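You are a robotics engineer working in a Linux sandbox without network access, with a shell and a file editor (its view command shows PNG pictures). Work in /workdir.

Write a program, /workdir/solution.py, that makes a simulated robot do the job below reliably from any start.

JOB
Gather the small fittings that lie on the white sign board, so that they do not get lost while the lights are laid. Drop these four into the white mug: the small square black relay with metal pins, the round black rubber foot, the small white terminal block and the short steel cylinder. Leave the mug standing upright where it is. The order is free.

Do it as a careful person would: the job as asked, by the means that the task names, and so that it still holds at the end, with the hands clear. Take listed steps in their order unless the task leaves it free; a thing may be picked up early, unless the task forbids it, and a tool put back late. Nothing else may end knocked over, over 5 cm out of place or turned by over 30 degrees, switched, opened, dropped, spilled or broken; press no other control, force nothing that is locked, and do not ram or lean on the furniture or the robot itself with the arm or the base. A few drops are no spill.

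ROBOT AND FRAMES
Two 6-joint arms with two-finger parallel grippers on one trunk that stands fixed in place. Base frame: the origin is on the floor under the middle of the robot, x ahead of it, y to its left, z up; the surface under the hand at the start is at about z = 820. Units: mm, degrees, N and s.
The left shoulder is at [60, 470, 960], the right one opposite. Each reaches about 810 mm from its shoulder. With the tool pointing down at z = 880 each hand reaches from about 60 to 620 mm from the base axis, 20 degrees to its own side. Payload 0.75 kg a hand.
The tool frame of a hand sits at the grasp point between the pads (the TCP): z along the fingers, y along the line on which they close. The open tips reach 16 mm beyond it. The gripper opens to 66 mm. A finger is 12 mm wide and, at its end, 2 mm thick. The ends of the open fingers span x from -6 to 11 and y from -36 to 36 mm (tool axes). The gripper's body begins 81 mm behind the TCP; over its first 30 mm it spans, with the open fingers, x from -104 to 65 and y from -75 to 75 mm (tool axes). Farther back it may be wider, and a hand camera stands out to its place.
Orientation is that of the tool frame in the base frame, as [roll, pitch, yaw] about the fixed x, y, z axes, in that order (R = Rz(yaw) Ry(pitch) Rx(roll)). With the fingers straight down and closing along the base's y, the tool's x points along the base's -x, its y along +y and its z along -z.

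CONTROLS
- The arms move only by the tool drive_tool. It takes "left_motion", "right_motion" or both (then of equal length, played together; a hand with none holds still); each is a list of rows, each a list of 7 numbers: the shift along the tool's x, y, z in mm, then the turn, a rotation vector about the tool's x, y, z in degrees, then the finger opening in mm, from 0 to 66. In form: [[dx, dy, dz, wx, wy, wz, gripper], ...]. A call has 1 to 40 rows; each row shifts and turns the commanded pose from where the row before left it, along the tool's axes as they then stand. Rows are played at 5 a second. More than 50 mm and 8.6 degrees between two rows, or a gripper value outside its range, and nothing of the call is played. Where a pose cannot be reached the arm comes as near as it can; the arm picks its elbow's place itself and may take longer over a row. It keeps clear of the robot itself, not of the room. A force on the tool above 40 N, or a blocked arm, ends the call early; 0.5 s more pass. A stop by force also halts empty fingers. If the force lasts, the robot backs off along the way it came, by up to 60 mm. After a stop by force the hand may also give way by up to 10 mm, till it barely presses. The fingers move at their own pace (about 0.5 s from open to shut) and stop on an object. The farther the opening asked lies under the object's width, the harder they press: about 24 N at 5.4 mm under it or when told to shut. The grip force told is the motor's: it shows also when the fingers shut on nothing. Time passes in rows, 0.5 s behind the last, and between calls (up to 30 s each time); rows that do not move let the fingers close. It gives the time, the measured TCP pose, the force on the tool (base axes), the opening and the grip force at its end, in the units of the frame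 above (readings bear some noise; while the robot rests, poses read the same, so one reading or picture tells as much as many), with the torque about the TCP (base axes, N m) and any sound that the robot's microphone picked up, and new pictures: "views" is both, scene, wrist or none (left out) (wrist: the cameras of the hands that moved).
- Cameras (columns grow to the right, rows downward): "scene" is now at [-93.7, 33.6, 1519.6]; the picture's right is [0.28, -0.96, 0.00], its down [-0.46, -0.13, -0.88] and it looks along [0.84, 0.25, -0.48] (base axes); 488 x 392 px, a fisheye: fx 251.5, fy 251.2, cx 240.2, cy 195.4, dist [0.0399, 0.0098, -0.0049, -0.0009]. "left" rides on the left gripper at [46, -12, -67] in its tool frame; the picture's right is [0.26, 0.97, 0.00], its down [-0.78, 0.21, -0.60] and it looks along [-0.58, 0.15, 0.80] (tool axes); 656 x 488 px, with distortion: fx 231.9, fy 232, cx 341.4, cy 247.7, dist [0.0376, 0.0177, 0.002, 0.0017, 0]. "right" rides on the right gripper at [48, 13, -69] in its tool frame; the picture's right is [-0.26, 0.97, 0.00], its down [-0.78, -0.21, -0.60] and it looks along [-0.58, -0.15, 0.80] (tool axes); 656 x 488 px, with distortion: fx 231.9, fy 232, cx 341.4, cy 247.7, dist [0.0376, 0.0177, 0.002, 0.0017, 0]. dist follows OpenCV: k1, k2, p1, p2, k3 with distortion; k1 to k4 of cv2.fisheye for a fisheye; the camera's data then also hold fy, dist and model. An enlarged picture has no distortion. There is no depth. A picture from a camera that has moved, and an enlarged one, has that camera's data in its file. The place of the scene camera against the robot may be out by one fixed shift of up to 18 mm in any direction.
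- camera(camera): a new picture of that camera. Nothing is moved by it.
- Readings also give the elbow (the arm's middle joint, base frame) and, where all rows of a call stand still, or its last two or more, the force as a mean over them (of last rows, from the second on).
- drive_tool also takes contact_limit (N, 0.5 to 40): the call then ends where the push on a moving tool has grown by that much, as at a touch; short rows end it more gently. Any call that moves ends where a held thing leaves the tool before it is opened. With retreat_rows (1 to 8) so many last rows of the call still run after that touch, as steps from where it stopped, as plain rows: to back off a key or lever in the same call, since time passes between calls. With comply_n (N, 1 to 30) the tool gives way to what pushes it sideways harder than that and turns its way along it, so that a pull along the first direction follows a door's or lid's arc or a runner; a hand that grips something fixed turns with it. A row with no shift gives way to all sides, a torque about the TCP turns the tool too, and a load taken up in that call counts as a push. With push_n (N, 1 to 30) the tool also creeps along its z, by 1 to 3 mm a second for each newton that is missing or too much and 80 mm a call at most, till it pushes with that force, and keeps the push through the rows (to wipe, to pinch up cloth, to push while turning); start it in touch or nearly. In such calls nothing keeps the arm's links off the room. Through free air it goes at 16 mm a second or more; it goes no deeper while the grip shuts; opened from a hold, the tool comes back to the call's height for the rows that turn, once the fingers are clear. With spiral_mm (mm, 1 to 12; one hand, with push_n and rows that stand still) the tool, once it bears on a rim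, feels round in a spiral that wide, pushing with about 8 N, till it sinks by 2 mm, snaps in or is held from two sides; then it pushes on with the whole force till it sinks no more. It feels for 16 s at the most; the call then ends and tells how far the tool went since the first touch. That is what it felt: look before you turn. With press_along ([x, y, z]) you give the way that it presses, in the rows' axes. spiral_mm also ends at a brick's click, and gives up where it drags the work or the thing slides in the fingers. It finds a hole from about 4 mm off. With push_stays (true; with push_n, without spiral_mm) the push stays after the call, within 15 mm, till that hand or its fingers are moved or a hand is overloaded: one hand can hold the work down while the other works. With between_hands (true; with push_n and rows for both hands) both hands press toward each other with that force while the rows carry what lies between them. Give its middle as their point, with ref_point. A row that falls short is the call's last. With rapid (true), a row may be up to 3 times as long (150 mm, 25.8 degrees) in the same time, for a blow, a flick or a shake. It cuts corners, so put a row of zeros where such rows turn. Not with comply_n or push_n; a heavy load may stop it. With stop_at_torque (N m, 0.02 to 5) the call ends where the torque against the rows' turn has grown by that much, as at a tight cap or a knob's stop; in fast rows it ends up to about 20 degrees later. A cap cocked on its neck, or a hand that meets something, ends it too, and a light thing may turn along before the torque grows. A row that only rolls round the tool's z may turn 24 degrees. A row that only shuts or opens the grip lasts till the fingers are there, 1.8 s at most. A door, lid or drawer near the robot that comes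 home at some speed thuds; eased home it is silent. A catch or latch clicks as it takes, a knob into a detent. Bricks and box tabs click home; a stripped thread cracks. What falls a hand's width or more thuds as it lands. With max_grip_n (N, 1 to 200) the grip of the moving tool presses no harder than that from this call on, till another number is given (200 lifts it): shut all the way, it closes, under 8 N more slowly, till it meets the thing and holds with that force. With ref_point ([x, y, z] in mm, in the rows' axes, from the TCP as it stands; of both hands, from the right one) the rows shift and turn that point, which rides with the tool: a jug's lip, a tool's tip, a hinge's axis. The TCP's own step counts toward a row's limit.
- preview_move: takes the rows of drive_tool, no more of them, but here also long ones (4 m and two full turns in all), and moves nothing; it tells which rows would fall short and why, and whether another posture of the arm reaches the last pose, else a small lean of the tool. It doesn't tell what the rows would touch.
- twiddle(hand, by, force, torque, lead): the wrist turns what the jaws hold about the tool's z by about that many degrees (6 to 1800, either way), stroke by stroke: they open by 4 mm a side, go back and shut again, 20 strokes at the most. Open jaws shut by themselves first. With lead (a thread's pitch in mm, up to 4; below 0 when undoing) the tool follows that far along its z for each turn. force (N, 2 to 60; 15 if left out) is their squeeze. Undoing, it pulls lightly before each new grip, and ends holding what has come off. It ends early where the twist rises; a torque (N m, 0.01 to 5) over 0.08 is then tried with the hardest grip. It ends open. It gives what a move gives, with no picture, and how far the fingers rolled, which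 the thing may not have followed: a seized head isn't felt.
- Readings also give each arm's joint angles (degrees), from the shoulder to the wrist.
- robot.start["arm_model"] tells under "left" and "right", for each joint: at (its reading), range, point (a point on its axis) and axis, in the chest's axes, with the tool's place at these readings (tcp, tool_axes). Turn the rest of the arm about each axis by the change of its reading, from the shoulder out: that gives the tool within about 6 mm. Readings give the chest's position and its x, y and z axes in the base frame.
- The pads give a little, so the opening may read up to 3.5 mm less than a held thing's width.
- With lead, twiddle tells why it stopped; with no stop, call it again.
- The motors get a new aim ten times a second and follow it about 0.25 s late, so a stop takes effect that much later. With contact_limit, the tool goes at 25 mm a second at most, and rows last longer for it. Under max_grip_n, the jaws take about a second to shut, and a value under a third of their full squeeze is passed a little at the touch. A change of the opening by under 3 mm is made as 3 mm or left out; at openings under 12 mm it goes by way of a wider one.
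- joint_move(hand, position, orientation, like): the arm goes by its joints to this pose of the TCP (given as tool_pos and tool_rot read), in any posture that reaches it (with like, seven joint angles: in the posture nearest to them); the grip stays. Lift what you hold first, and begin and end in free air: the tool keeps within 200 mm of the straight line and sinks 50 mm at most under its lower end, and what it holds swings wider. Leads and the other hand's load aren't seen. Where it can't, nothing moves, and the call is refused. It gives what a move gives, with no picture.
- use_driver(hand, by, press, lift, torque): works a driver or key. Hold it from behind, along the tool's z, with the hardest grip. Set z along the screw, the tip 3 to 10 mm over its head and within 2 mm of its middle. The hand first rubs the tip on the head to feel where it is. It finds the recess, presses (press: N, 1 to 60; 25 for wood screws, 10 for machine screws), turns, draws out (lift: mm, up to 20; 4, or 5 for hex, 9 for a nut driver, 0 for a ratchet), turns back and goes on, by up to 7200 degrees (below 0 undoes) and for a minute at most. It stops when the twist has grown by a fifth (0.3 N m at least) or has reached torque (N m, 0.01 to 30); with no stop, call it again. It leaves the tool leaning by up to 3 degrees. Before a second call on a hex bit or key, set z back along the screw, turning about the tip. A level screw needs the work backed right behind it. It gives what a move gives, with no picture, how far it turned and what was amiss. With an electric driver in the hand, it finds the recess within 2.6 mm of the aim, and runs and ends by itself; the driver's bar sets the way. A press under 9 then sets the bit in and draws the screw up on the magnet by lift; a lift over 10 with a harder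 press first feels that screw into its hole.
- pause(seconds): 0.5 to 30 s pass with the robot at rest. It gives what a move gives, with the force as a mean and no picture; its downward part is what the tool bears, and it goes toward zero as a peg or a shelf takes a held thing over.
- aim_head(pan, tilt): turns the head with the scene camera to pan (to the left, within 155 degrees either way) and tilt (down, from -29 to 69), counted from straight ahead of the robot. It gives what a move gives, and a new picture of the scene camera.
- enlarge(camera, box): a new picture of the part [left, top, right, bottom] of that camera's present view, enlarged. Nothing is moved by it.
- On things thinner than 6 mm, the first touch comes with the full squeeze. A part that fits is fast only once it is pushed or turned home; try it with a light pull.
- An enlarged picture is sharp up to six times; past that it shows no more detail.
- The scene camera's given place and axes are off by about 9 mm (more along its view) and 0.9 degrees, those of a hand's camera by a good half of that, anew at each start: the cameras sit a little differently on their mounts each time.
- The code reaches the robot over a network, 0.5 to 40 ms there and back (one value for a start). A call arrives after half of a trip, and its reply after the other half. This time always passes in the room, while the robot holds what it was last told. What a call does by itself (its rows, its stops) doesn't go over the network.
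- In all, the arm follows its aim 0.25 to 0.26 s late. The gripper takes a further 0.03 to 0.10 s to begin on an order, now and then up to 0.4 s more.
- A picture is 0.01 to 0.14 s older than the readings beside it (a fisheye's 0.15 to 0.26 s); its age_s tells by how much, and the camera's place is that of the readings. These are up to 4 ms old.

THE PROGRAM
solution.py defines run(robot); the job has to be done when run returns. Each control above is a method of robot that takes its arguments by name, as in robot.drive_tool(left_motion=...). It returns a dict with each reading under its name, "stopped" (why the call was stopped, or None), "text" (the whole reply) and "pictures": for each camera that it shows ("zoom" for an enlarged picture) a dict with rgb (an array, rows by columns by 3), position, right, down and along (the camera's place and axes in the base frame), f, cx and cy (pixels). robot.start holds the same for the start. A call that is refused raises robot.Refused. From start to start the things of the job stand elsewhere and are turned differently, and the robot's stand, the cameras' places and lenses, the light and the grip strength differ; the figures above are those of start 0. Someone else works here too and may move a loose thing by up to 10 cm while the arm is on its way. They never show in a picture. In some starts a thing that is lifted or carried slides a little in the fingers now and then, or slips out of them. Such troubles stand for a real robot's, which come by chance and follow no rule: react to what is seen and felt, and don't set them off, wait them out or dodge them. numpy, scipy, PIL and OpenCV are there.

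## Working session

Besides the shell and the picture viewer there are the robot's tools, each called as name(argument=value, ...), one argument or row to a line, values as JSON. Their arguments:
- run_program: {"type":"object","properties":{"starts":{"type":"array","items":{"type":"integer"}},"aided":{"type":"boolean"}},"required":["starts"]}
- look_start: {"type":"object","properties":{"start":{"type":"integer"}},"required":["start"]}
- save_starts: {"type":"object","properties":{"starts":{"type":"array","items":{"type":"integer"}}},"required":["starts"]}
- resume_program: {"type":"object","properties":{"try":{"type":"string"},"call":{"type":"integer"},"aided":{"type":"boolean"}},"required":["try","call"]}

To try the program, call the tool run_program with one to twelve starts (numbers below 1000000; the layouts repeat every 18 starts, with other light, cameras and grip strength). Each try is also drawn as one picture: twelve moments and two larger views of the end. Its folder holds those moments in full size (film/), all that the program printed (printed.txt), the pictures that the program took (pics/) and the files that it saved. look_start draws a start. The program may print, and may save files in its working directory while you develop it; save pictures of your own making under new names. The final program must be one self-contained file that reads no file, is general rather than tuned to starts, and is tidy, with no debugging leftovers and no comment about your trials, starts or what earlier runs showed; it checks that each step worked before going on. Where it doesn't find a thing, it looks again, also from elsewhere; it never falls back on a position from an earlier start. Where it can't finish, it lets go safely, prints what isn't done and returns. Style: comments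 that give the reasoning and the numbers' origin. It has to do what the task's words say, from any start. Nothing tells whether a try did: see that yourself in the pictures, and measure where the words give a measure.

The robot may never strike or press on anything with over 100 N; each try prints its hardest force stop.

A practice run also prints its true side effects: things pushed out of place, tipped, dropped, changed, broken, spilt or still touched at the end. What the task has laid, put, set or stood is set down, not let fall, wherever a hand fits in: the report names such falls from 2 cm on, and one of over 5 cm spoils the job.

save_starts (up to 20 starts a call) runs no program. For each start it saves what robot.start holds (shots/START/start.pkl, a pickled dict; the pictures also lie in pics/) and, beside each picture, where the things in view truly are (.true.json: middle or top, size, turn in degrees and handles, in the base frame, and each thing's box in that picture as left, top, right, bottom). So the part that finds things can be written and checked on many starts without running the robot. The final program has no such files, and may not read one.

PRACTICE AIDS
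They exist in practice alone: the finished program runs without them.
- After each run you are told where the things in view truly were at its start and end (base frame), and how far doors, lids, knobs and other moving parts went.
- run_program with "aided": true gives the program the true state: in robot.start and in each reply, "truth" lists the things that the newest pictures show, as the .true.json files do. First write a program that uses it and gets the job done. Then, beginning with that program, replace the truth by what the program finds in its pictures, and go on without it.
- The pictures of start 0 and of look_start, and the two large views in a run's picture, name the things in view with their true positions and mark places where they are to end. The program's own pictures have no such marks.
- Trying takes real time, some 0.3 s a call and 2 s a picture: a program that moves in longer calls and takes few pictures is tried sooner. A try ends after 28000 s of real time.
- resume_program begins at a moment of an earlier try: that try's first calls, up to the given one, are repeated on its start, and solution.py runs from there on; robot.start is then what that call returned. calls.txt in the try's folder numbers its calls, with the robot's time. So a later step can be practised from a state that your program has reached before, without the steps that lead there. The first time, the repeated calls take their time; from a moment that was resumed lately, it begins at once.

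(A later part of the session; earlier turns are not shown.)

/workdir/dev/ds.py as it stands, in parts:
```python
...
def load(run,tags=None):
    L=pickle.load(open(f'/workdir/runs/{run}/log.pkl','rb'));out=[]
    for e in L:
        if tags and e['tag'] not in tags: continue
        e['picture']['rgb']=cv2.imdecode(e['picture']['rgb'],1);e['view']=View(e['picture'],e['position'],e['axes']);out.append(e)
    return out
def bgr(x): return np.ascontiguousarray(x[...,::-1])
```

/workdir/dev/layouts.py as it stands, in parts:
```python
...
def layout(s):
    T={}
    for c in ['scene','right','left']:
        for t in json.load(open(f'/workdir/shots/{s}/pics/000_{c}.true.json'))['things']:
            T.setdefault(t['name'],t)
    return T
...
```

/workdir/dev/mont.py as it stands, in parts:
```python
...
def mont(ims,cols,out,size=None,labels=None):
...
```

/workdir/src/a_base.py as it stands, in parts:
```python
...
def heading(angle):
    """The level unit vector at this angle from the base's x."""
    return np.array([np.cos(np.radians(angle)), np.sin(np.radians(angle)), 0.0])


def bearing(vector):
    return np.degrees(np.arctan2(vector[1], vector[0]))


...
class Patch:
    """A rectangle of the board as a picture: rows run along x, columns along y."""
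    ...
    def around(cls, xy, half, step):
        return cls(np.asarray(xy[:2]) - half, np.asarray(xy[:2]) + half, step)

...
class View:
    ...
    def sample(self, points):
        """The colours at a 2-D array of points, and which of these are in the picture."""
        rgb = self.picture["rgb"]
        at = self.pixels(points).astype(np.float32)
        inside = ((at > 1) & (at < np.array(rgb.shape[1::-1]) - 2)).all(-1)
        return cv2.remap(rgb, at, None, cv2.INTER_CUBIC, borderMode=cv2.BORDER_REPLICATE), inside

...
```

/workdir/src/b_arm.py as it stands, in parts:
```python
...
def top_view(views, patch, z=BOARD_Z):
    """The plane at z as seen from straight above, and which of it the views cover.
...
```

```bash
cd /workdir; cat src/c_cal.py src/e_plan.py
```

```text
# ------------------------------------------------------------- calibration

def find_camera_mount(arm):
    """Place the hand camera by the dark, open fingertips that it sees against the board.

    The camera may sit 15 mm from where it is said to.  The ends and the far
    edges of the two pads are true outlines from any such place, so the shift
    that lays them on the outline in the picture is the mount's error.
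    """
    back = np.linspace(1, 16, 8)
    edge = np.r_[[(x, TIP_Z) for x in np.linspace(TIP_X[0] + 1, TIP_X[1] - 1, 8)],
                 np.c_[TIP_X[0] + PAD_SPREAD[0] * back, TIP_Z - back]]
    outline = np.array([(x, side * arm.width / 2, z) for side in (-1, 1) for x, z in edge])
    position, axes = arm.true_pose()
    view = arm.look_at(position + np.r_[outline * [1, 1.4, 1], outline + [22, 0, 0]] @ axes.T)
    shade = cv2.medianBlur(grey(view.picture["rgb"]), 5)
    dark = cv2.threshold(shade, 0, 1, cv2.THRESH_BINARY_INV + cv2.THRESH_OTSU)[1]
    dark = cv2.morphologyEx(dark, cv2.MORPH_OPEN, disc(7))      # lettering is thinner
    outside = (cv2.distanceTransform(1 - dark, cv2.DIST_L2, 5)
               - cv2.distanceTransform(dark, cv2.DIST_L2, 5) + dark - 0.5)
    in_tool = View(view.picture, *arm.told_mount)

    def gaps(shift):
        at = in_tool.pixels(outline - shift[..., None, :])
        return map_coordinates(outside, [at[..., 1], at[..., 0]], order=1, cval=50)

    grid = np.stack(np.meshgrid(*[np.arange(-18, 18.1, 1.5)] * 3), -1).reshape(-1, 3)
    first = grid[np.minimum(np.abs(gaps(grid)), 15).mean(-1).argmin()]
    fit = least_squares(gaps, first, loss="soft_l1", f_scale=2)
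    if np.abs(fit.fun).mean() > 4:      # px; about 0.7 mm at the tips
        return None
    return arm.told_mount[0] + fit.x, arm.told_mount[1]


def markings(rgb):
    """Fine detail of a top view, free of exposure and of soft shadows."""
    level = np.log(grey(rgb).astype(np.float32) + 8)
    return blur(level, 1) - blur(level, 5)


def match_markings(board_map, rgb, usable, search):
    """Pair lettering in a hand's top view with the same in the head's map, within `search` mm.

    Returns board points: where the map has each mark, and where the top view has it.
    """
    # Fingers and other dark things are not part of the flat board.
    usable &= cv2.medianBlur(grey(rgb), 11) > 0.6 * np.percentile(grey(rgb)[usable], 75)
    half, pairs, detail = 20, [], markings(rgb)
    usable = cv2.erode(usable.astype(np.uint8), np.ones((2 * half + 1,) * 2), borderValue=0)
    for row, col in np.argwhere(usable[::half, ::half]) * half:
        mark = detail[row - half:row + half + 1, col - half:col + half + 1]
        if mark.std() < 0.02:           # plain board
            continue
        top, left = max(0, row - half - search), max(0, col - half - search)
        fit = cv2.matchTemplate(board_map[top:row + half + search + 1, left:col + half + search + 1],
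                                mark, cv2.TM_CCOEFF_NORMED)
        i, j = np.unravel_index(fit.argmax(), fit.shape)
        if fit[i, j] > 0.6 and 0 < i < fit.shape[0] - 1 and 0 < j < fit.shape[1] - 1:
            # The top of a parabola through three values is finer than a pixel.
            fine = [(a - c) / (2 * (a - 2 * b + c) - 1e-9)
                    for a, b, c in (fit[i - 1:i + 2, j], fit[i, j - 1:j + 2])]
            pairs.append([np.add(fine, [top + i + half, left + j + half]), [row, col]])
    places = WORK_AREA.place(np.reshape(pairs, (-1, 2, 2)))
    return np.insert(places, 2, BOARD_Z, axis=2).transpose(1, 0, 2)


class Calibration:
    """Finds the arms' joint offsets and the cameras' errors from the board's lettering.

    The board is flat at a known height, so a mark that the head and a hand both
    see ties their lines of sight together.  The unknowns are held near zero by
    their usual sizes: about a degree and 12 mm for the head, under a degree
    for the arm's first joints, three for its wrist, half a degree for a mount.
    """

    USUAL = np.r_[[0.9] * 3, [12] * 3, ([1, 0.6, 0.6, 3, 3, 3] + [0.5] * 3) * 2]

    def __init__(self, head, arms, survey):
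        self.head, self.arms = head, arms
        self.map_view = survey[0]
        self.board_map = markings(top_view(survey, WORK_AREA)[0])
        self.mounts = {arm: arm.told_mount for arm in arms}
        self.values = np.zeros(len(self.USUAL))
        self.pairs = []

    def _apply(self, values):
        self.head.error = values[:6]
        tips = np.array([0, 0, TIP_Z])
        for arm, own in zip(self.arms, values[6:].reshape(2, 9)):
            # The mount turns about the fingertips, which stay where the camera saw them.
            place, axes = self.mounts[arm]
            arm.offsets = own[:6]
            arm.mount = (tips + turn(own[6:]) @ (place - tips), turn(own[6:]) @ axes)

    def _on_board(self, points):
        """Where points of the map, which was drawn with the head as read, truly lie."""
        return self.head.view(self.map_view.picture).meet(self.map_view.rays(points))

    def _misfits(self, values):
        """In pixels of the hand cameras."""
        self._apply(values)
        head = self.head.view(self.map_view.picture)
        return [(arm.view(picture, angles).rays(head.meet(head_rays)) - hand_rays) * picture["f"]
                for arm, picture, angles, head_rays, hand_rays in self.pairs]

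    def _solve(self, scales):
        for scale in scales:
            def weighed(values):
                misfit = np.concatenate(self._misfits(values)).ravel()
                # Cauchy's loss: marks on raised things and wrong pairs count for little.
                return np.r_[np.sign(misfit) * np.sqrt(np.log1p((misfit / scale) ** 2)),
                             values / self.USUAL]
            self.values = least_squares(weighed, self.values, x_scale=self.USUAL, max_nfev=12).x

    def add(self, arm, picture):
        """Take a picture of a hand camera into the fit; tells whether it was of use."""
        before, known, angles = self.values, self.pairs, arm.angles_of(picture)
        # A first picture may be 70 mm off: 6 degrees over 400 mm, and the head's error.
        first = all(pair[0] is not arm for pair in known)
        for search, scales in ((70, (20, 6)), (20, (3,)), (5, (1,)))[0 if first else 1:]:
            self._apply(self.values)
            view = arm.view(picture, angles)
            rgb, usable = view.sample(self._on_board(WORK_AREA.points()))
            in_map, in_view = match_markings(self.board_map, rgb, usable, search)
            self.pairs = known + [(arm, picture, angles, self.map_view.rays(in_map),
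                                   view.rays(self._on_board(in_view)))]
            self._solve(scales)
        agreeing = np.linalg.norm(self._misfits(self.values)[-1], axis=1) < 1.5
        if agreeing.sum() < max(12, len(agreeing) / 2):
            self.values, self.pairs = before, known
            self._apply(before)
            return False
        return True

    def run(self, arm):
        """Look at the board from poses that turn every joint.  Returns the pictures."""
        mount, pictures, used = None, [], 0
        side = np.sign(arm.shoulder[1])
        arm.opening = WIDE_OPEN
        # x, y toward the arm's own side, z, yaw from outward, lean; the last two are spares.
        for x, y, z, yaw, lean in ((300, 260, 1050, 0, 0), (330, 60, 990, 35, 8), (430, 60, 990, 0, 28),
                                   (450, 220, 985, -55, 5), (330, 150, 985, -10, -8),
                                   (350, 330, 1020, -40, 0), (280, 100, 1020, 20, 0)):
            if used >= 5 and mount:
                break
            arm.move(np.array([x, y * side, z, arm.outward((x, y * side)) + yaw * side, lean]))
            mount = mount or find_camera_mount(arm)
            self.mounts[arm] = mount or arm.told_mount
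            pictures.append(arm.look().picture)
            used += self.add(arm, pictures[-1])
        if used < 2 or not mount:
            raise Setback(f"the {arm.side} arm could not be calibrated against the board")
        return pictures


# ---------------------------------------------------------------- planning

def grid_in(low, high, pitch=12.0):
    spans = [np.linspace(a, b, int((b - a) / pitch) + 2) for a, b in zip(low, high)]
    return np.stack(np.meshgrid(*spans), -1).reshape(-1, 3)


def finger_points(opening):
    """Points on both fingers, in the tool frame; they widen over their last 66 mm."""
    points = []
    for back in np.arange(0, 97, 4.0):
        run = min(back, 66)
        for x in np.linspace(*(np.add(TIP_X, np.multiply(PAD_SPREAD, run))), 3):
            for y in (opening / 2, opening / 2 + 2 + FINGER_TAPER * run):
                points += [(x, y, TIP_Z - back), (x, -y, TIP_Z - back)]
    return np.array(points)


# The rest of the hand in the tool frame: the fingers' rail, the housing on one
# side of it, and on the other side the camera, wide enough for either hand's.
BODY_POINTS = np.vstack([grid_in((-35, -75, -111), (40, 75, -81)),
                         grid_in((-104, -28, -135), (-35, 28, -81)),
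                         grid_in((36, -26, -90), (66, 26, -56))])


def gap(sideways, above):
    """The distance from an upright thing, given that from its side and that above its top."""
    return np.hypot(np.maximum(sideways, 0), np.maximum(above, 0)).min()


def gap_to_mug(points, mug):
    offset = points[:, :2] - mug.xy
    wall = np.abs(np.linalg.norm(offset, axis=1) - MUG_RADIUS + MUG_WALL / 2) - MUG_WALL / 2
    least = gap(wall, points[:, 2] - RIM_Z)
    near = points[:, 2] < RIM_Z + 40
    if len(mug.handle_yaws) and near.any():
        ways = np.array([heading(yaw)[:2] for yaw in mug.handle_yaws])
        along = np.clip(offset[near] @ ways.T, MUG_RADIUS + HANDLE_HALF_WIDTH, HANDLE_REACH - HANDLE_HALF_WIDTH)
        aside = np.linalg.norm(offset[near, None] - along[..., None] * ways, axis=-1).min(1)
        least = min(least, gap(aside - HANDLE_HALF_WIDTH, points[near, 2] - (RIM_Z - 6)))
    return least


def shortfall(value, enough, unit):
    """A cost that is zero from `enough` on and one at a `unit` less."""
    return (max(0.0, enough - value) / unit) ** 2


@dataclass
class Plan:
    arm: Arm
    pose: np.ndarray
    opening: float
    cost: float


def grasp_pose(part, yaw, lean):
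    """The pose that centres the pads on a part, their lowest corner just over the board."""
    axes = tool_axes([0, 0, 0, yaw, lean])
    pad = np.array([(x, 0, TIP_Z - back) for back in np.arange(0, 24.0)
                    for x in np.linspace(*np.add(TIP_X, np.multiply(PAD_SPREAD, back)), 7)]) @ axes.T
    z = BOARD_Z + part.shape.tip_height - pad[:, 2].min()
    touching = pad[pad[:, 2] + z < BOARD_Z + part.shape.height]
    return np.r_[part.xy - touching[:, :2].mean(0), z, yaw, lean]


def way_down(arm, pose, points):
    """Points of the hand at a pose and on the way down to it."""
    turned = points @ tool_axes(pose).T
    return np.vstack([turned + arm.within_reach(raised(pose, pose[2] + up))[:3] for up in (0, 30, 60)])


def grasp_cost(arm, pose, opening, mug, others):
    """How unwelcome a grasp is; infinite where the hand could touch something."""
    if arm.stretch(pose) > arm.MAX_STRETCH or not arm.is_comfortable(pose):
        return np.inf
    fingers, body = way_down(arm, pose, finger_points(opening)), way_down(arm, pose, BODY_POINTS)
    hand = np.vstack([fingers, body])
    to_mug, to_board = gap_to_mug(hand, mug), body[:, 2].min() - BOARD_Z
    to_parts = min([gap(np.linalg.norm(hand[:, :2] - other.xy, axis=1) - other.shape.radius,
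                        hand[:, 2] - BOARD_Z - other.shape.height) for other in others], default=99)
    # The calibrated hand is within 2 or 3 mm of where it is thought to be.
    if to_mug < 6 or to_parts < 2 or to_board < 15:
        return np.inf
    return (shortfall(to_mug, 30, 8) + shortfall(to_parts, 12, 4) + shortfall(to_board, 35, 12)
            + shortfall(-arm.stretch(pose), -555, 15) + (pose[4] / 22) ** 2
            + (wrap(pose[3] - arm.outward(pose)) / 110) ** 2)


def plan_grasp(arm, part, mug, others):
    """The best grasp of a part by this arm, or None."""
    outward, best = arm.outward(part.xy), None
    if part.shape.grip_yaws:
        # Closing fingers turn a light part square to them from 20 degrees off.
        yaws = [(outward + wrap(part.yaw + face + flip + off - outward), (off / 9) ** 2 + extra)
                for face, extra in part.shape.grip_yaws for flip in (90, -90) for off in (0, -10, 10, -20, 20)]
    else:
        yaws = [(outward + off, 0) for off in range(-105, 106, 15)]
    for yaw, askew in yaws:
        for lean in range(-30, 46, 5) if abs(yaw - outward) <= 115 else ():
            pose = grasp_pose(part, yaw, lean)
            for opening, narrow in ((52, 0), (38, 1.5)):
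                if best is None or askew + narrow + (lean / 22) ** 2 < best.cost:
                    cost = askew + narrow + grasp_cost(arm, pose, opening, mug, others)
                    if cost < (best.cost if best else np.inf):
                        best = Plan(arm, pose, opening, cost)
    return best


def plan_drop(arm, mug):
    """The best pose in which this arm can let go inside the mug's mouth, or None."""
    best, opening = None, 30.0
    hand = np.vstack([finger_points(opening), BODY_POINTS])
    yaw = arm.outward(mug.xy)
    for lean in range(0, 41, 4):
        tips = tool_axes([0, 0, 0, yaw, lean]) @ [np.mean(TIP_X), 0, TIP_Z]
        # The deeper the tips, the shorter the fall.  Leaning fingers fit best
        # with their tips ahead of the mug's axis.
        for depth in range(28, 0, -4):
            for ahead in (0, 4, 8):
                pose = np.r_[np.r_[mug.xy, RIM_Z - depth] + ahead * heading(yaw) - tips, yaw, lean]
                cost = (28 - depth) / 8 + ahead / 10 + (lean / 30) ** 2 + shortfall(-arm.stretch(pose), -555, 15)
                if ((best is None or cost < best.cost) and arm.stretch(pose) <= arm.MAX_STRETCH
                        and gap_to_mug(way_down(arm, pose, hand), mug) >= 8):
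                    best = Plan(arm, pose, opening, cost)
    return best
```

```bash
cd /workdir; cat dev/wrap.py dev/exp3.py dev/ds.py dev/mont.py
```

```text
import pickle as _pk, time as _tm
class Spy:
    def __init__(s,r): s.r=r;s.start=r.start;s.Refused=r.Refused;s.truth={};s.log=[];s._t(r.start);s.last=r.start;s.tag=''
    def _t(s,rep):
        t=rep.get('truth') or []
        if isinstance(t,dict): t=t.get('things',[])
        for x in t: s.truth[x['name']]=x
    def __getattr__(s,n):
        def f(**k):
            rep=getattr(s.r,n)(**k);s._t(rep)
            if 'clock' in rep: s.last=rep
            if rep.get('stopped'): print('   STOP',n,rep['stopped'])
            return rep
        return f
    def keep(s,tag,view,**k):
        p=dict(view.picture);p['rgb']=cv2.imencode('.png',p['rgb'])[1]
        s.log.append(dict(tag=tag,picture=p,position=view.position,axes=view.axes,truth=dict(s.truth),**k))
    def save(s): _pk.dump(s.log,open('log.pkl','wb'))
np.set_printoptions(precision=1,suppress=True,linewidth=200)
from types import SimpleNamespace as NS
SH={'small black relay':NS(height=9,radius=15,tip_height=-1.5,grip_yaws=[(0,0)]),'rubber bumper':NS(height=9,radius=10,tip_height=-1.5,grip_yaws=[]),
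    'terminal block':NS(height=12,radius=13,tip_height=0,grip_yaws=[(0,0),(90,0)]),'steel sign standoff':NS(height=19,radius=10,tip_height=4,grip_yaws=[])}
def tipz(arm):
    p,A=arm.true_pose();return ((finger_points(arm.width)@A.T+p)[:,2].min()-BOARD_Z)
def run(robot):
    robot=Spy(robot)
    try: main(robot)
    finally: robot.save()
def main(robot):
    t0=_tm.time()
    arms=[Arm(robot,s) for s in ('left','right')]
    for a in arms: a.park()
    head=Head(robot);sv=head.survey();cal=Calibration(head,arms,sv);pics={}
    for a in arms:
        pics[a]=cal.run(a);a.park()
        print(a.side,'n',[len(p[3]) for p in cal.pairs if p[0] is a],'off',a.offsets,'mount',a.mount[0]-a.told_mount[0])
    print('head',head.error,'res',np.array([np.median(np.linalg.norm(m,axis=1)) for m in cal._misfits(cal.values)]),round(_tm.time()-t0))
    for v in sv: robot.keep('survey',head.view(v.picture))
    for a in arms:
        for p in pics[a]: robot.keep('cal',a.view(p),side=a.side)
    T=robot.truth;m=T['mug'];hd=np.array(m['handles'][0][:2])-m['centre'][:2];hy=m['yaw']
    mug=NS(xy=np.array(m['centre'][:2])-19*heading(hy)[:2],handle_yaws=[hy])
    parts={n:NS(xy=np.array(T[n]['centre'][:2]),yaw=T[n]['yaw'],shape=SH[n]) for n in SH if n in T}
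    drops={a:plan_drop(a,mug) for a in arms};print('drop',[(int(d.pose[2]),int(d.pose[4])) if d else None for d in drops.values()])
    for n in list(parts):
        pt=parts.pop(n);plans=[plan_grasp(a,pt,mug,list(parts.values())) for a in arms]
        print(n[-7:],[(int(p.pose[4]),p.opening,round(float(p.cost),1)) if p else None for p in plans],end='')
        plans=sorted([p for p in plans if p],key=lambda p:p.cost+(drops[p.arm].cost if drops[p.arm] else 50))
        if not plans: continue
        P=plans[0];a=P.arm;box=box_corners(pt.xy,35,BOARD_Z+20)
        try:
            for b in arms:
                if b is not a: b.park()
            a.opening=P.opening
            a.move(raised(P.pose,a.TRAVEL_Z));robot.keep('high',a.look_at(box_corners(pt.xy,70,BOARD_Z+20)),name=n,side=a.side,tool=a.true_pose(),width=a.width)
            if np.linalg.norm(np.array(T[n]['centre'][:2])-pt.xy)>3:
                print('  MOVED');pt.xy=np.array(T[n]['centre'][:2]);pt.yaw=T[n]['yaw'];P=plan_grasp(a,pt,mug,list(parts.values()));box=box_corners(pt.xy,35,BOARD_Z+20)
                if not P: continue
                a.move(raised(P.pose,a.TRAVEL_Z))
            a.move(raised(P.pose,P.pose[2]+45),step=15);a.settle(4)
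            robot.keep('hover',a.look_at(box),name=n,side=a.side,tool=a.true_pose(),width=a.width)
            a.move(P.pose,step=8,free=False);print('  miss',tool_axes(raised(P.pose,0)*[1,1,1,1,0]).T@a.miss(),'tip',round(tipz(a),1),robot.last[a.side+'_contact_force'],end='')
            robot.keep('low',a.look_at(box),name=n,side=a.side,tool=a.true_pose(),width=a.width)
            a.grip(0);w=a.width;D=drops[a]
            if not D or TUMBLE:
                a.rise();print('  width',w,a.width);a.grip(60);robot.pause(seconds=1.5)
                robot.keep('fell',a.look_at(box_corners(pt.xy,90)),name=n,side=a.side,tool=a.true_pose(),width=a.width)
                robot.keep('fell',head.look_at(box_corners(pt.xy,130)),name=n);print('  fell',{k:T[n][k] for k in ('centre','size','yaw','tilt')});pt.xy=np.array(T[n]['centre'][:2]);parts[n]=pt;continue
            a.rise();print('  width',w,a.width)
            a.move(raised(D.pose,a.TRAVEL_Z));robot.keep('overmug',a.look(),name=n,side=a.side,tool=a.true_pose(),width=a.width)
            robot.keep('headmug',head.look_at(box_corners(mug.xy,80,RIM_Z)),name=n)
            a.move(raised(D.pose,RIM_Z+30),step=12);a.settle(2);a.move(D.pose,step=8);print('  drop miss',a.miss(),a.width);a.grip(D.opening);a.rise()
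        except Setback as e:
            print('SETBACK',e);a.opening=50;a.rise()
    a=min([d for d in drops.values() if d],key=lambda d:d.cost).arm
    for b in arms:
        if b is not a: b.park()
    a.opening=66;o=a.outward(mug.xy);a.move(np.r_[mug.xy+10*heading(o)[:2],a.TRAVEL_Z,o,drops[a].pose[4]])
    robot.keep('inmug',a.look_at(box_corners(mug.xy,45,RIM_Z)),side=a.side,tool=a.true_pose(),width=a.width)
    a.park()
    for v in head.survey(): robot.keep('survey2',v)
    print('time',round(_tm.time()-t0))
import sys,pickle,glob,numpy as np,cv2
sys.path.insert(0,'/workdir/dev')
from mont import mont
np.set_printoptions(precision=1,suppress=True,linewidth=200)
for f in ('a_base','b_arm'): exec(open(f'/workdir/src/{f}.py').read())
def load(run,tags=None):
    L=pickle.load(open(f'/workdir/runs/{run}/log.pkl','rb'));out=[]
    for e in L:
        if tags and e['tag'] not in tags: continue
        e['picture']['rgb']=cv2.imdecode(e['picture']['rgb'],1);e['view']=View(e['picture'],e['position'],e['axes']);out.append(e)
    return out
def bgr(x): return np.ascontiguousarray(x[...,::-1])
import cv2,numpy as np,sys
def mont(ims,cols,out,size=None,labels=None):
    ims=[cv2.imread(i) if isinstance(i,str) else i for i in ims]
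    ims=[cv2.cvtColor(i,cv2.COLOR_GRAY2BGR) if i.ndim==2 else i for i in ims]
    if size: ims=[cv2.resize(i,None,fx=size/i.shape[1],fy=size/i.shape[1],interpolation=cv2.INTER_AREA) for i in ims]
    H=max(i.shape[0] for i in ims);W=max(i.shape[1] for i in ims)
    rows=-(-len(ims)//cols)
    M=np.zeros((rows*H,cols*W,3),np.uint8)
    for k,i in enumerate(ims):
        i=np.ascontiguousarray(i).copy()
        if labels: cv2.putText(i,str(labels[k]),(3,14),0,0.45,(0,0,255),1,cv2.LINE_AA)
        M[k//cols*H:k//cols*H+i.shape[0],k%cols*W:k%cols*W+i.shape[1]]=i
    cv2.imwrite(out,M)
if __name__=='__main__':
    mont(sys.argv[3:],int(sys.argv[1]),'/tmp/m.png',int(sys.argv[2]) or None,[s.split('/')[-1][:-4] for s in sys.argv[3:]])
```

```bash
cd /workdir; ls runs/006_start19 runs/006_start19/pics | head -30; for s in 19 32 15; do cat runs/006_start$s/printed.txt; done; cat dev/layouts.py
```

```text
runs/006_start19:
calls.txt
film
film.png
log.pkl
pics
printed.txt
solution.py

runs/006_start19/pics:
000_left.json
000_left.png
000_right.json
000_right.png
000_scene.json
000_scene.png
006_scene.json
006_scene.png
007_zoom.json
007_zoom.png
008_zoom.json
008_zoom.png
009_zoom.json
009_zoom.png
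010_zoom.json
010_zoom.png
011_zoom.json
011_zoom.png
012_zoom.json
012_zoom.png
left n [91, 95, 52, 74, 99] off [ 0.3  0.3  0.1 -0.  -1.1 -5.2] mount [ 1.3 -0.7  8.1]
right n [66, 113, 34, 70, 213] off [-1.4 -0.1  0.3  1.9  3.7 -2.6] mount [ 1.6 -2.2  0.2]
head [ 0.5 -0.6 -0.5 -8.   0.9  1.3] res [0.8 0.5 0.7 0.3 0.6 0.7 0.4 0.8 0.5 0.4] 102
drop [(925, 32), (918, 20)]
k relay [(35, 52, 10.8), (40, 52, 11.9)]  miss [-0.3 -0.9  2.3] tip 0.9 [2.0, 4.6, 4.9]  width 18.0 18.0
  drop miss [-0.6  0.  -1.2] 18.0
 bumper [(35, 52, 3.9), None]  miss [-0.6 -0.4  0.5] tip -1.0 [4.3, -1.3, 6.7]  width 15.7 15.7
   STOP drive_tool stopped in row 6 (left hand): the held thing left the tool; the commanded pose is now the measured one
SETBACK the left arm stopped: stopped in row 6 (left hand): the held thing left the tool; the commanded pose is now the measured one
l block [None, (15, 52, 0.5)]  miss [0.1 0.4 2.6] tip 2.6 [6.6, 2.8, 5.7]  width 18.8 18.8
  drop miss [ 0.  -1.7 -0. ] 18.8
tandoff [None, (0, 52, 0.0)]  miss [-0.4  0.7 -0. ] tip 3.9 [4.4, 1.2, 6.2]  width 0.0 0.0
  drop miss [-0.3 -1.3 -1.2] 0.0
time 273
left n [55, 79, 21, 82, 124] off [-1.3 -0.3  0.2  2.7  3.5  2.5] mount [-13.    1.7   5.5]
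right n [94, 95, 74, 126, 171] off [ 1.5 -0.1  0.7  0.2 -3.3 -0.8] mount [ 0.1 -2.4  0.7]
head [-0.3 -1.1  0.9 -3.3 -8.2  1.5] res [1.  0.8 1.3 0.3 0.5 0.8 0.5 1.6 0.4 0.6] 108
drop [(918, 20), (924, 36)]
k relay [(0, 52, 0.1), None]  miss [ 0.6 -1.6  0.9] tip -0.6 [2.8, -0.3, 5.1]   STOP drive_tool stopped in row 3 (left hand): the force on the tool passed its limit at 53 N (the readings are from after the stop); the commanded pose is now the measured one
SETBACK the left arm stopped: stopped in row 3 (left hand): the force on the tool passed its limit at 53 N (the readings are from after the stop); the commanded pose is now the measured one
 bumper [(5, 52, 0.1), None]  miss [ 1.7 -0.3  5.9] tip 4.3 [2.2, -1.8, 4.3]  width 0.0 0.0
  drop miss [ -2.   -0.2 -10.1] 0.0
l block [None, (25, 52, 1.6)]  miss [ 0.5 -2.3 -0.4] tip -0.5 [3.4, 2.3, 6.7]  width 16.0 16.0
  drop miss [0.1 0.7 0.7] 16.0
tandoff [(40, 52, 7.4), (5, 52, 0.1)]  miss [-1.  -1.1  1. ] tip 4.9 [4.4, 2.8, 5.2]  width 17.4 17.4
  drop miss [-0.3 -1.8 -3.4] 17.4
time 283
left n [96, 97, 39, 101, 144] off [-1.  -0.2  0.2  2.1  1.1  1.3] mount [-9.6  5.5  5.3]
right n [88, 141, 79, 129, 206] off [-1.  -0.5  1.   3.6  0.5 -1.1] mount [ 6.2  0.3 -4.1]
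head [ -0.8  -0.3   0.3 -21.3   3.3  10.5] res [0.7 0.7 1.1 0.4 0.5 1.  0.4 1.3 0.4 0.7] 104
drop [(925, 32), None]
k relay [(0, 52, 0.4), None]  miss [-0.5  2.  -0.8] tip -2.3 [4.9, -2.5, 10.7]  width 18.0 18.0
  drop miss [0.8 0.5 1.5] 18.0
 bumper [(25, 52, 1.3), None]  miss [ 0.5 -0.4  0. ] tip -1.6 [4.3, -2.5, 9.2]  width 16.7 16.7
  drop miss [ -2.7  -0.2 -11.9] 16.7
l block [(35, 52, 5.7), (30, 52, 2.0)]  miss [-0.5 -0.2 -1.4] tip -1.5 [2.5, -5.5, 5.3]  width 16.1 16.1
   STOP drive_tool stopped in row 2 (left hand): the force on the tool passed its limit at 40 N (the readings are from after the stop); the commanded pose is now the measured one
SETBACK the left arm stopped: stopped in row 2 (left hand): the force on the tool passed its limit at 40 N (the readings are from after the stop); the commanded pose is now the measured one
tandoff [(15, 52, 0.6), (35, 52, 2.8)]  miss [ 1.9 -0.6  1. ] tip 4.9 [3.5, -5.3, 6.4]  width 17.7 17.7
  drop miss [-0.5  0.2 -2. ] 17.7
time 283
import json,pickle,numpy as np
def layout(s):
    T={}
    for c in ['scene','right','left']:
        for t in json.load(open(f'/workdir/shots/{s}/pics/000_{c}.true.json'))['things']:
            T.setdefault(t['name'],t)
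    return T
if __name__=='__main__':
  for s in range(18):
    T=layout(s)
    out=f'{s:2d} '
    m=np.array(T['mug']['centre'][:2]); 
    for n in ['mug','small black relay','rubber bumper','terminal block','steel sign standoff']:
        if n in T:
            p=np.array(T[n]['centre'][:2])
            out+=f"| {n.split()[-1][:5]} L{np.hypot(*(p-[60,470])):.0f} R{np.hypot(*(p-[60,-470])):.0f} m{np.hypot(*(p-m)):3.0f} "
    print(out)
```

```bash
cd /workdir; cat > /tmp/v1.py <<'E'
import sys; sys.path.insert(0,'/workdir/dev')
from ds import *
ims=[];lab=[]
for run in sys.argv[2:]:
    for e in load(run,sys.argv[1].split(',')):
        ims.append(bgr(e['picture']['rgb']));lab.append(f"{run[4:]} {e['tag']} {e.get('name','')[-6:]} {e.get('side','')}")
mont(ims,4,'/tmp/m.png',400,lab)
E
python3 /tmp/v1.py hover,low 006_start19 006_start32
```

```text
(no output)
```

View /tmp/m.png

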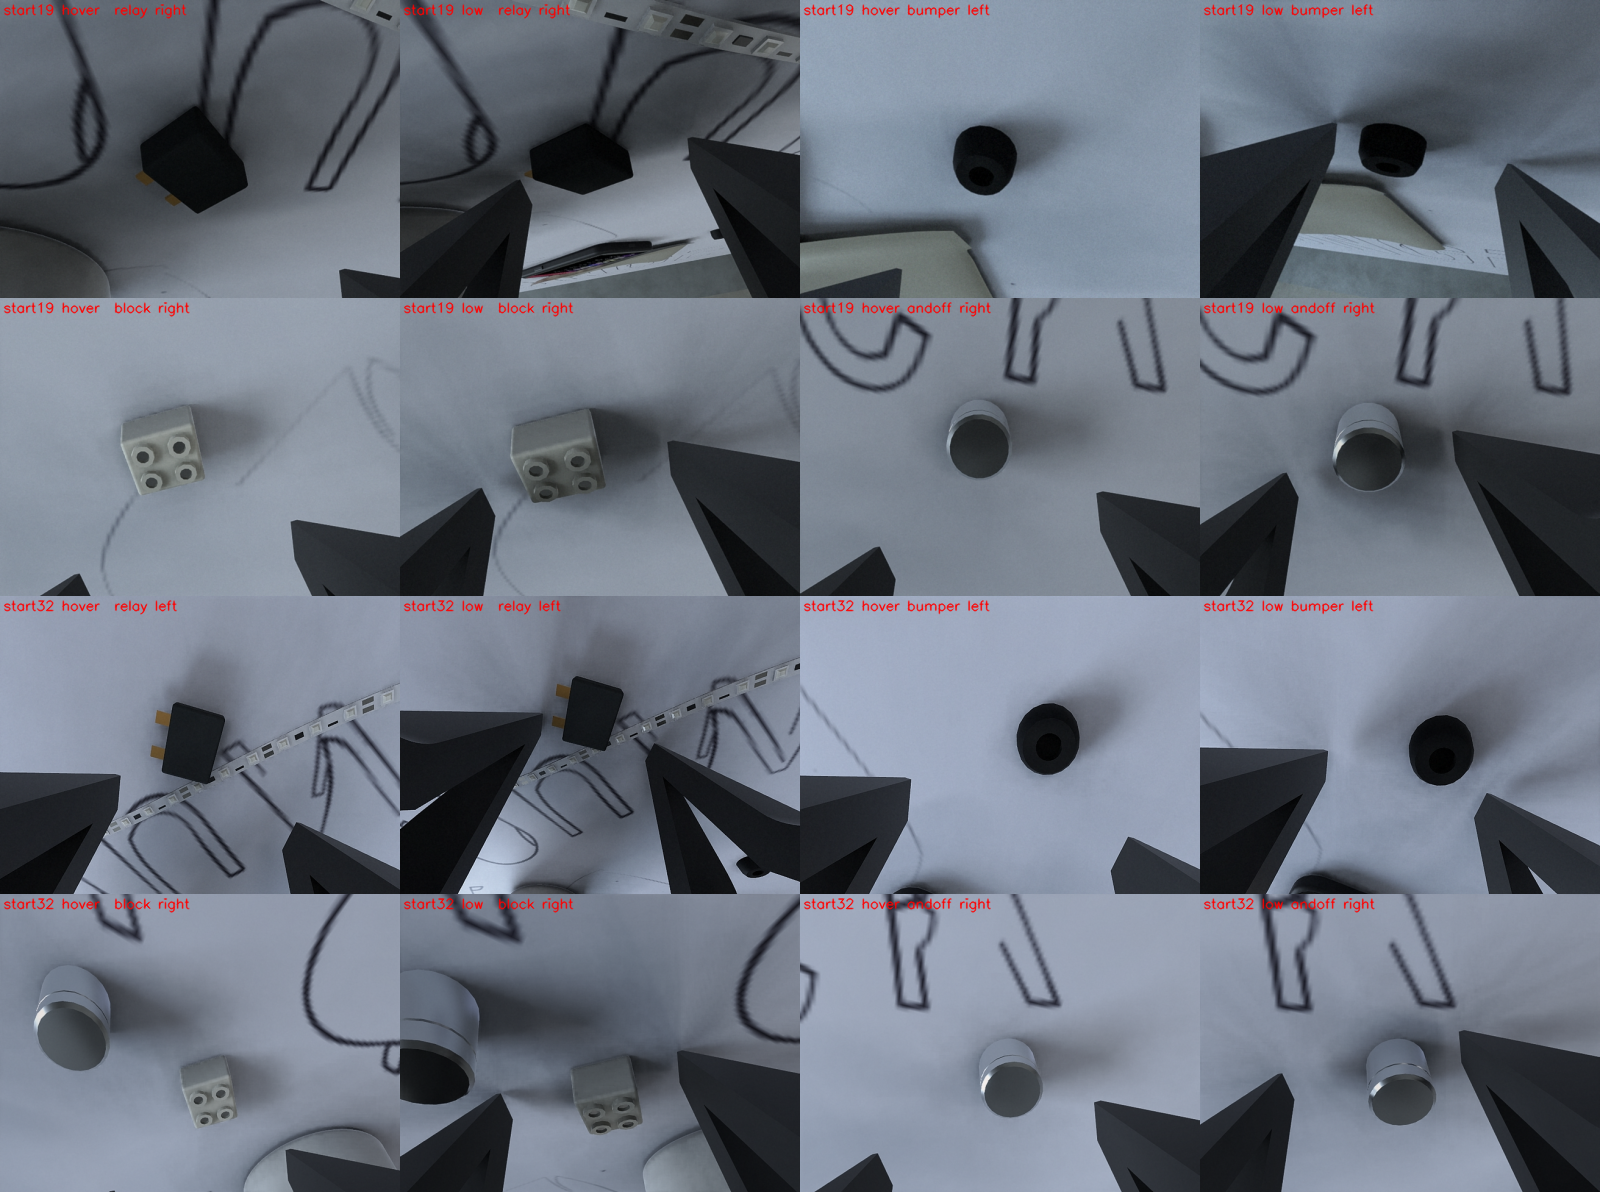

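```bash
cd /workdir; cat > /tmp/v2.py <<'E'
import sys; sys.path.insert(0,'/workdir/dev')
from ds import *
for run in ['006_start19','006_start32','006_start0','006_start22']:
    for e in load(run,['hover','low','overmug']):
        t=e['truth'][e['name']]
        p,A=e['tool']
        if 'relay' in e['name'] or run=='006_start19' and 'steel' in e['name']: print(run,e['tag'],{k:t[k] for k in t if k not in('box',)},'tool',p,'closing dir',round(bearing(A[:,1])), 'in tool',A.T@(np.array(t['centre'])-p))
E
python3 /tmp/v2.py; grep -n "" runs/006_start19/calls.txt | tail -32 | cut -c1-220
```

```text
006_start19 hover {'name': 'small black relay', 'centre': [432.0, 57.0, 824.0], 'size': [19.0, 24.0, 9.0], 'yaw': 118.0, 'tilt': 0, 'foot_top_z': [820.0, 829.0]} tool [427.3  57.9 876.7] closing dir 99 in tool [30.5 -1.3 43.3]
006_start19 low {'name': 'small black relay', 'centre': [432.0, 57.0, 824.0], 'size': [19.0, 24.0, 9.0], 'yaw': 118.0, 'tilt': 0, 'foot_top_z': [820.0, 829.0]} tool [428.2  57.4 837.2] closing dir 98 in tool [ 5.7 -0.9 12.4]
006_start19 overmug {'name': 'small black relay', 'centre': [477.0, -26.0, 984.0], 'size': [19.0, 24.0, 9.0], 'yaw': 138.0, 'tilt': 14, 'foot_top_z': [976.0, 991.0]} tool [475.6 -24.4 995.7] closing dir 137 in tool [ 4.6 -2.2 10.8]
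006_start19 hover {'name': 'steel sign standoff', 'centre': [461.0, -228.0, 829.0], 'size': [19.0, 19.0, 19.0], 'yaw': 101.0, 'tilt': 0, 'foot_top_z': [820.0, 839.0]} tool [ 464.  -225.5  886.4] closing dir 121 in tool [ 4.  -0.9 57.4]
006_start19 low {'name': 'steel sign standoff', 'centre': [461.0, -228.0, 829.0], 'size': [19.0, 19.0, 19.0], 'yaw': 101.0, 'tilt': 0, 'foot_top_z': [820.0, 839.0]} tool [ 462.5 -227.9  840. ] closing dir 121 in tool [ 1.4  0.7 10.9]
006_start19 overmug {'name': 'steel sign standoff', 'centre': [452.0, -239.0, 829.0], 'size': [19.0, 19.0, 19.0], 'yaw': 89.0, 'tilt': 0, 'foot_top_z': [820.0, 839.0]} tool [477.9 -26.1 979.1] closing dir 136 in tool [ 212.7 -129.4   81.1]
006_start32 hover {'name': 'small black relay', 'centre': [398.0, 231.0, 825.0], 'size': [19.0, 24.0, 9.0], 'yaw': 26.0, 'tilt': 3, 'foot_top_z': [820.0, 830.0]} tool [401.3 232.1 879.3] closing dir 26 in tool [ 0.8 -3.6 54.3]
006_start32 low {'name': 'small black relay', 'centre': [398.0, 231.0, 825.0], 'size': [19.0, 24.0, 9.0], 'yaw': 26.0, 'tilt': 3, 'foot_top_z': [820.0, 830.0]} tool [400.4 229.7 835.4] closing dir 27 in tool [ 2.2 -1.6 10.4]
006_start0 hover {'name': 'small black relay', 'centre': [597.0, 220.0, 824.0], 'size': [19.0, 24.0, 9.0], 'yaw': -62.0, 'tilt': 0, 'foot_top_z': [820.0, 829.0]} tool [597.2 219.1 876.8] closing dir 118 in tool [13.2  0.4 51.2]
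006_start0 low {'name': 'small black relay', 'centre': [597.0, 220.0, 824.0], 'size': [19.0, 24.0, 9.0], 'yaw': -62.0, 'tilt': 0, 'foot_top_z': [820.0, 829.0]} tool [595.5 219.7 837.6] closing dir 118 in tool [ 2.1 -0.5 13.5]
006_start0 overmug {'name': 'small black relay', 'centre': [527.0, 81.0, 964.0], 'size': [19.0, 24.0, 9.0], 'yaw': -130.0, 'tilt': 4, 'foot_top_z': [959.0, 969.0]} tool [525.7  81.2 976.3] closing dir 50 in tool [ 3.   0.6 12. ]
006_start22 hover {'name': 'small black relay', 'centre': [516.0, 255.0, 825.0], 'size': [19.0, 24.0, 9.0], 'yaw': -150.0, 'tilt': 3, 'foot_top_z': [820.0, 831.0]} tool [517.  255.9 877.2] closing dir 30 in tool [13.2 -1.4 50.5]
006_start22 low {'name': 'small black relay', 'centre': [516.0, 255.0, 825.0], 'size': [19.0, 24.0, 9.0], 'yaw': -150.0, 'tilt': 3, 'foot_top_z': [820.0, 831.0]} tool [513.9 258.8 835.5] closing dir 30 in tool [-1.5 -0.  11.3]
006_start22 overmug {'name': 'small black relay', 'centre': [603.0, 145.0, 974.0], 'size': [19.0, 24.0, 9.0], 'yaw': -121.0, 'tilt': 10, 'foot_top_z': [968.0, 981.0]} tool [597.7 149.9 982.7] closing dir 60 in tool [-2.1 -1.5 11. ]
88:88 122.4 s drive_tool
89:89 125.0 s drive_tool
90:90 125.0 s enlarge
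91:91 127.2 s drive_tool
92:92 127.2 s enlarge
93:93 129.2 s drive_tool
94:94 129.2 s enlarge
95:95 130.6 s drive_tool
96:96 133.3 s drive_tool
97:97 135.4 s drive_tool
98:98 135.4 s camera
99:99 135.5 s enlarge
100:100 136.9 s drive_tool
101:101 137.8 s drive_tool
102:102 139.3 s drive_tool
103:103 140.4 s drive_tool
104:104 142.2 s drive_tool
105:105 143.1 s drive_tool
106:106 143.1 s enlarge
107:107 147.5 s drive_tool
108:108 147.5 s enlarge
109:109 147.6 s enlarge
110:110 147.6 s enlarge
111:111 147.7 s enlarge
112:112 147.7 s enlarge
113:113 147.7 s enlarge
114:114 147.8 s enlarge
115:115 147.8 s enlarge
116:116 147.8 s enlarge
117:117 147.9 s enlarge
118:118 147.9 s enlarge
119:119 147.9 s enlarge
```

```bash
cd /workdir; cat > /tmp/v3.py <<'E'
import sys; sys.path.insert(0,'/workdir/dev')
from ds import *
ims=[];lab=[]
for run in ['006_start19','006_start32','006_start0','006_start22','006_start5','006_start24']:
    for e in load(run,['high','hover']):
        if sys.argv[1] not in e['name']: continue
        t=e['truth'][e['name']]
        c=np.array(t['centre']);z=t['foot_top_z'][1];y=t['yaw']
        a,b=np.meshgrid(np.arange(-20,20,.125),np.arange(-20,20,.125))
        P=np.r_[c[:2],z]+a[...,None]*heading(y)-b[...,None]*heading(y+90)
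        rgb,_=e['view'].sample(P);im=bgr(np.clip((rgb/255.)**.55*255,0,255).astype(np.uint8))
        s=np.array(t['size'][:2])*4
        cv2.rectangle(im,(int(160-s[0]),int(160-s[1])),(int(160+s[0]),int(160+s[1])),(0,255,0),1)
        ims.append(im);lab.append(f"{run[4:]} {e['tag']} {y}")
mont(ims,4,'/tmp/m.png',None,lab)
E
python3 /tmp/v3.py relay
```

```text
(no output)
```

View /tmp/m.png

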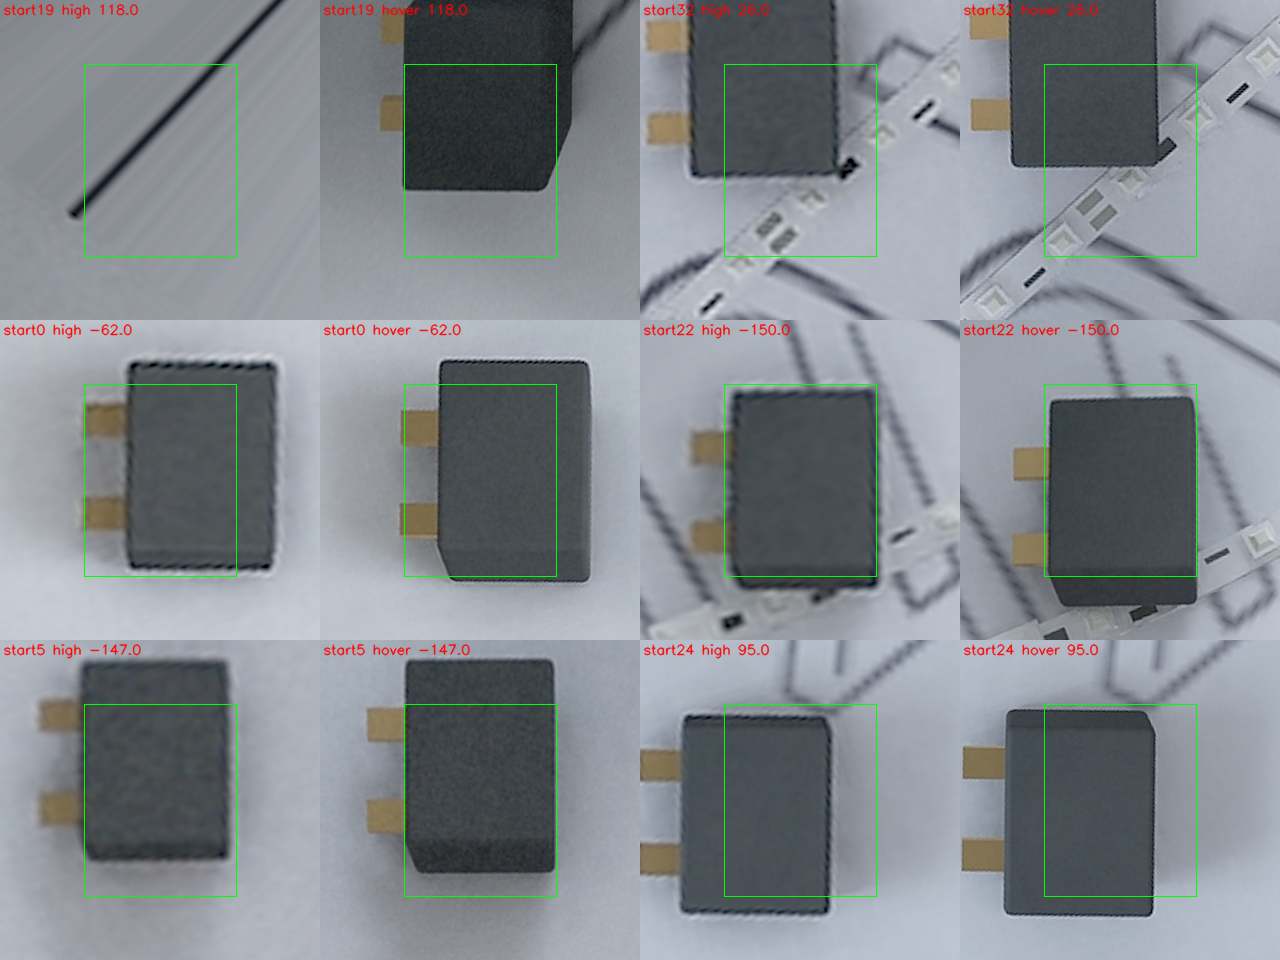

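```bash
cd /workdir; cat > /tmp/v4.py <<'E'
import sys; sys.path.insert(0,'/workdir/dev')
from ds import *
ims=[];lab=[]
NAMES=['small black relay','rubber bumper','terminal block','steel sign standoff']
for run in ['004_start2','006_start19','006_start32','006_start0','006_start22','006_start5','006_start24','006_start12','006_start15']:
    E=load(run,['survey']);views=[e['view'] for e in E];T=E[0]['truth']
    for n in NAMES:
        if n not in T: ims.append(np.zeros((200,200,3),np.uint8));lab.append('');continue
        c=T[n]['centre']
        rgb,_=top_view(views,Patch.around(c,35,.35),T[n]['foot_top_z'][1])
        ims.append(bgr(rgb[::-1,::-1]));lab.append(run[4:])
mont(ims,8,'/tmp/m.png',None,lab)
E
python3 /tmp/v4.py
```

```text
(no output)
```

View /tmp/m.png

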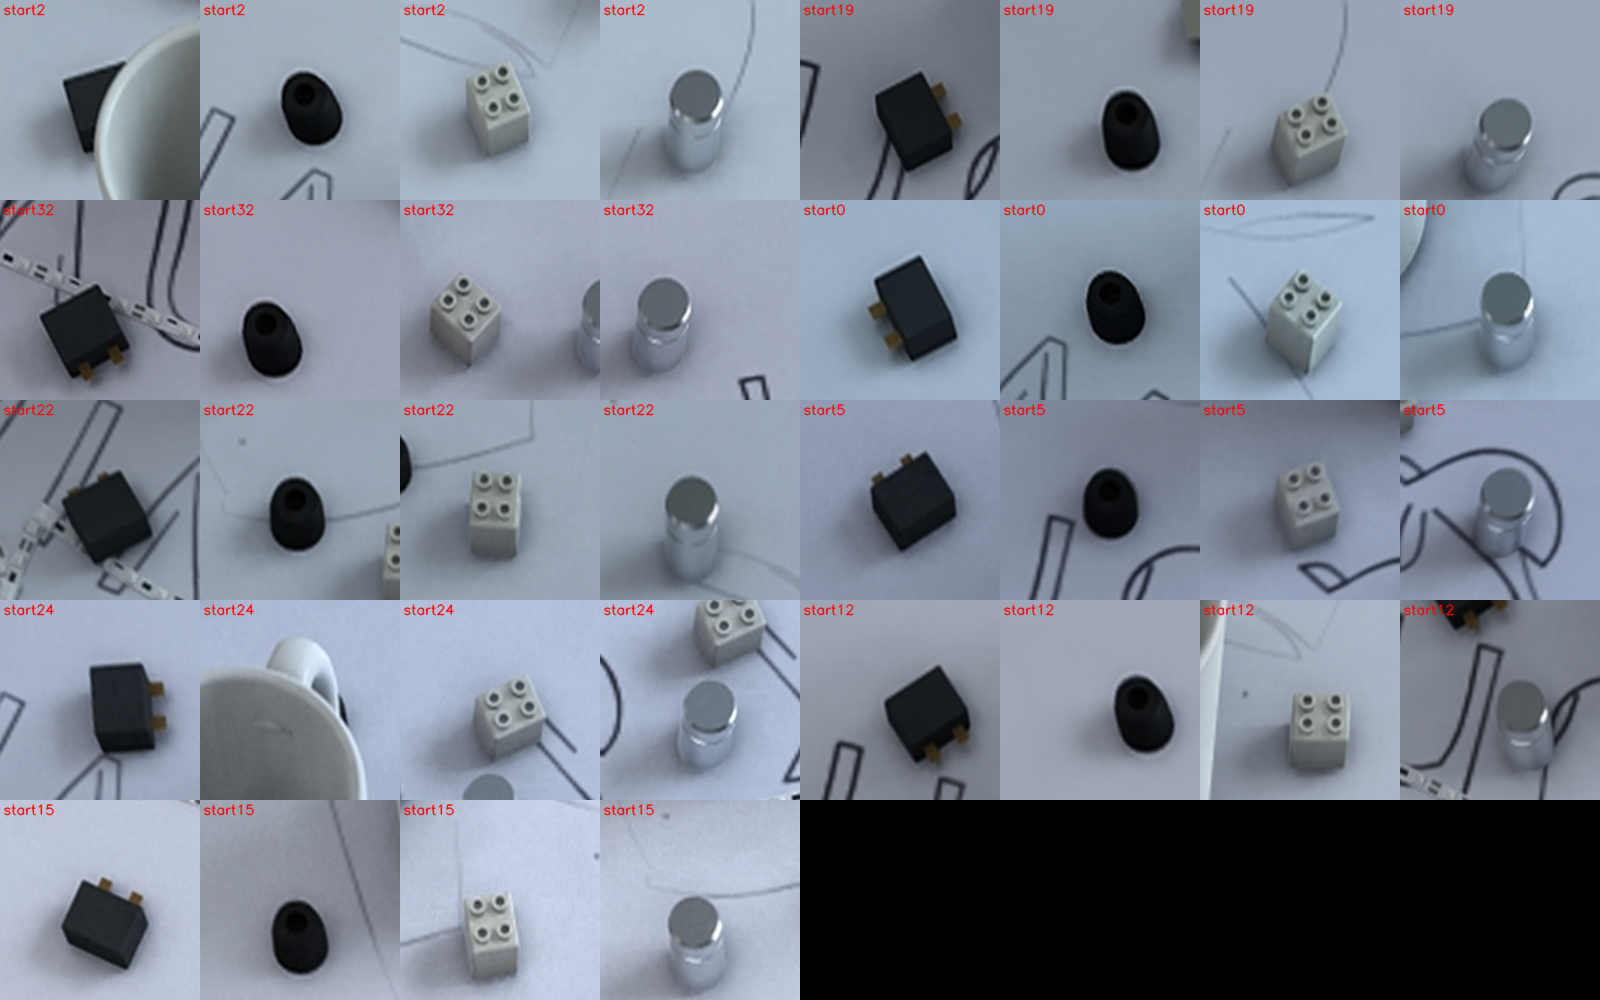

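```bash
cd /workdir; grep -h "fell" runs/006*/printed.txt runs/004*/printed.txt; python3 - <<'E'
import sys; sys.path.insert(0,'/workdir/dev')
from layouts import layout
from collections import Counter
C=Counter();S={}
for s in range(18):
    for n,t in layout(s).items(): C[n]+=1;S.setdefault(n,[]).append(t['centre']+t['size'])
import numpy as np
for n in C: a=np.array(S[n]);print(n,C[n],a.min(0),a.max(0))
E
python3 /tmp/v1.py fell 006_start0 006_start22 006_start5 006_start24 006_start12 004_start2
```

```text
  fell {'centre': [607.0, -63.0, 826.0], 'size': [20.0, 17.0, 12.0], 'yaw': 38.0, 'tilt': 0}
  fell {'centre': [538.0, -84.0, 829.0], 'size': [19.0, 19.0, 19.0], 'yaw': -103.0, 'tilt': 0}
  fell {'centre': [523.0, 87.0, 824.0], 'size': [19.0, 24.0, 9.0], 'yaw': -145.0, 'tilt': 0}Traceback (most recent call last):
  File "<stdin>", line 6, in <module>
KeyError: 'size'
```

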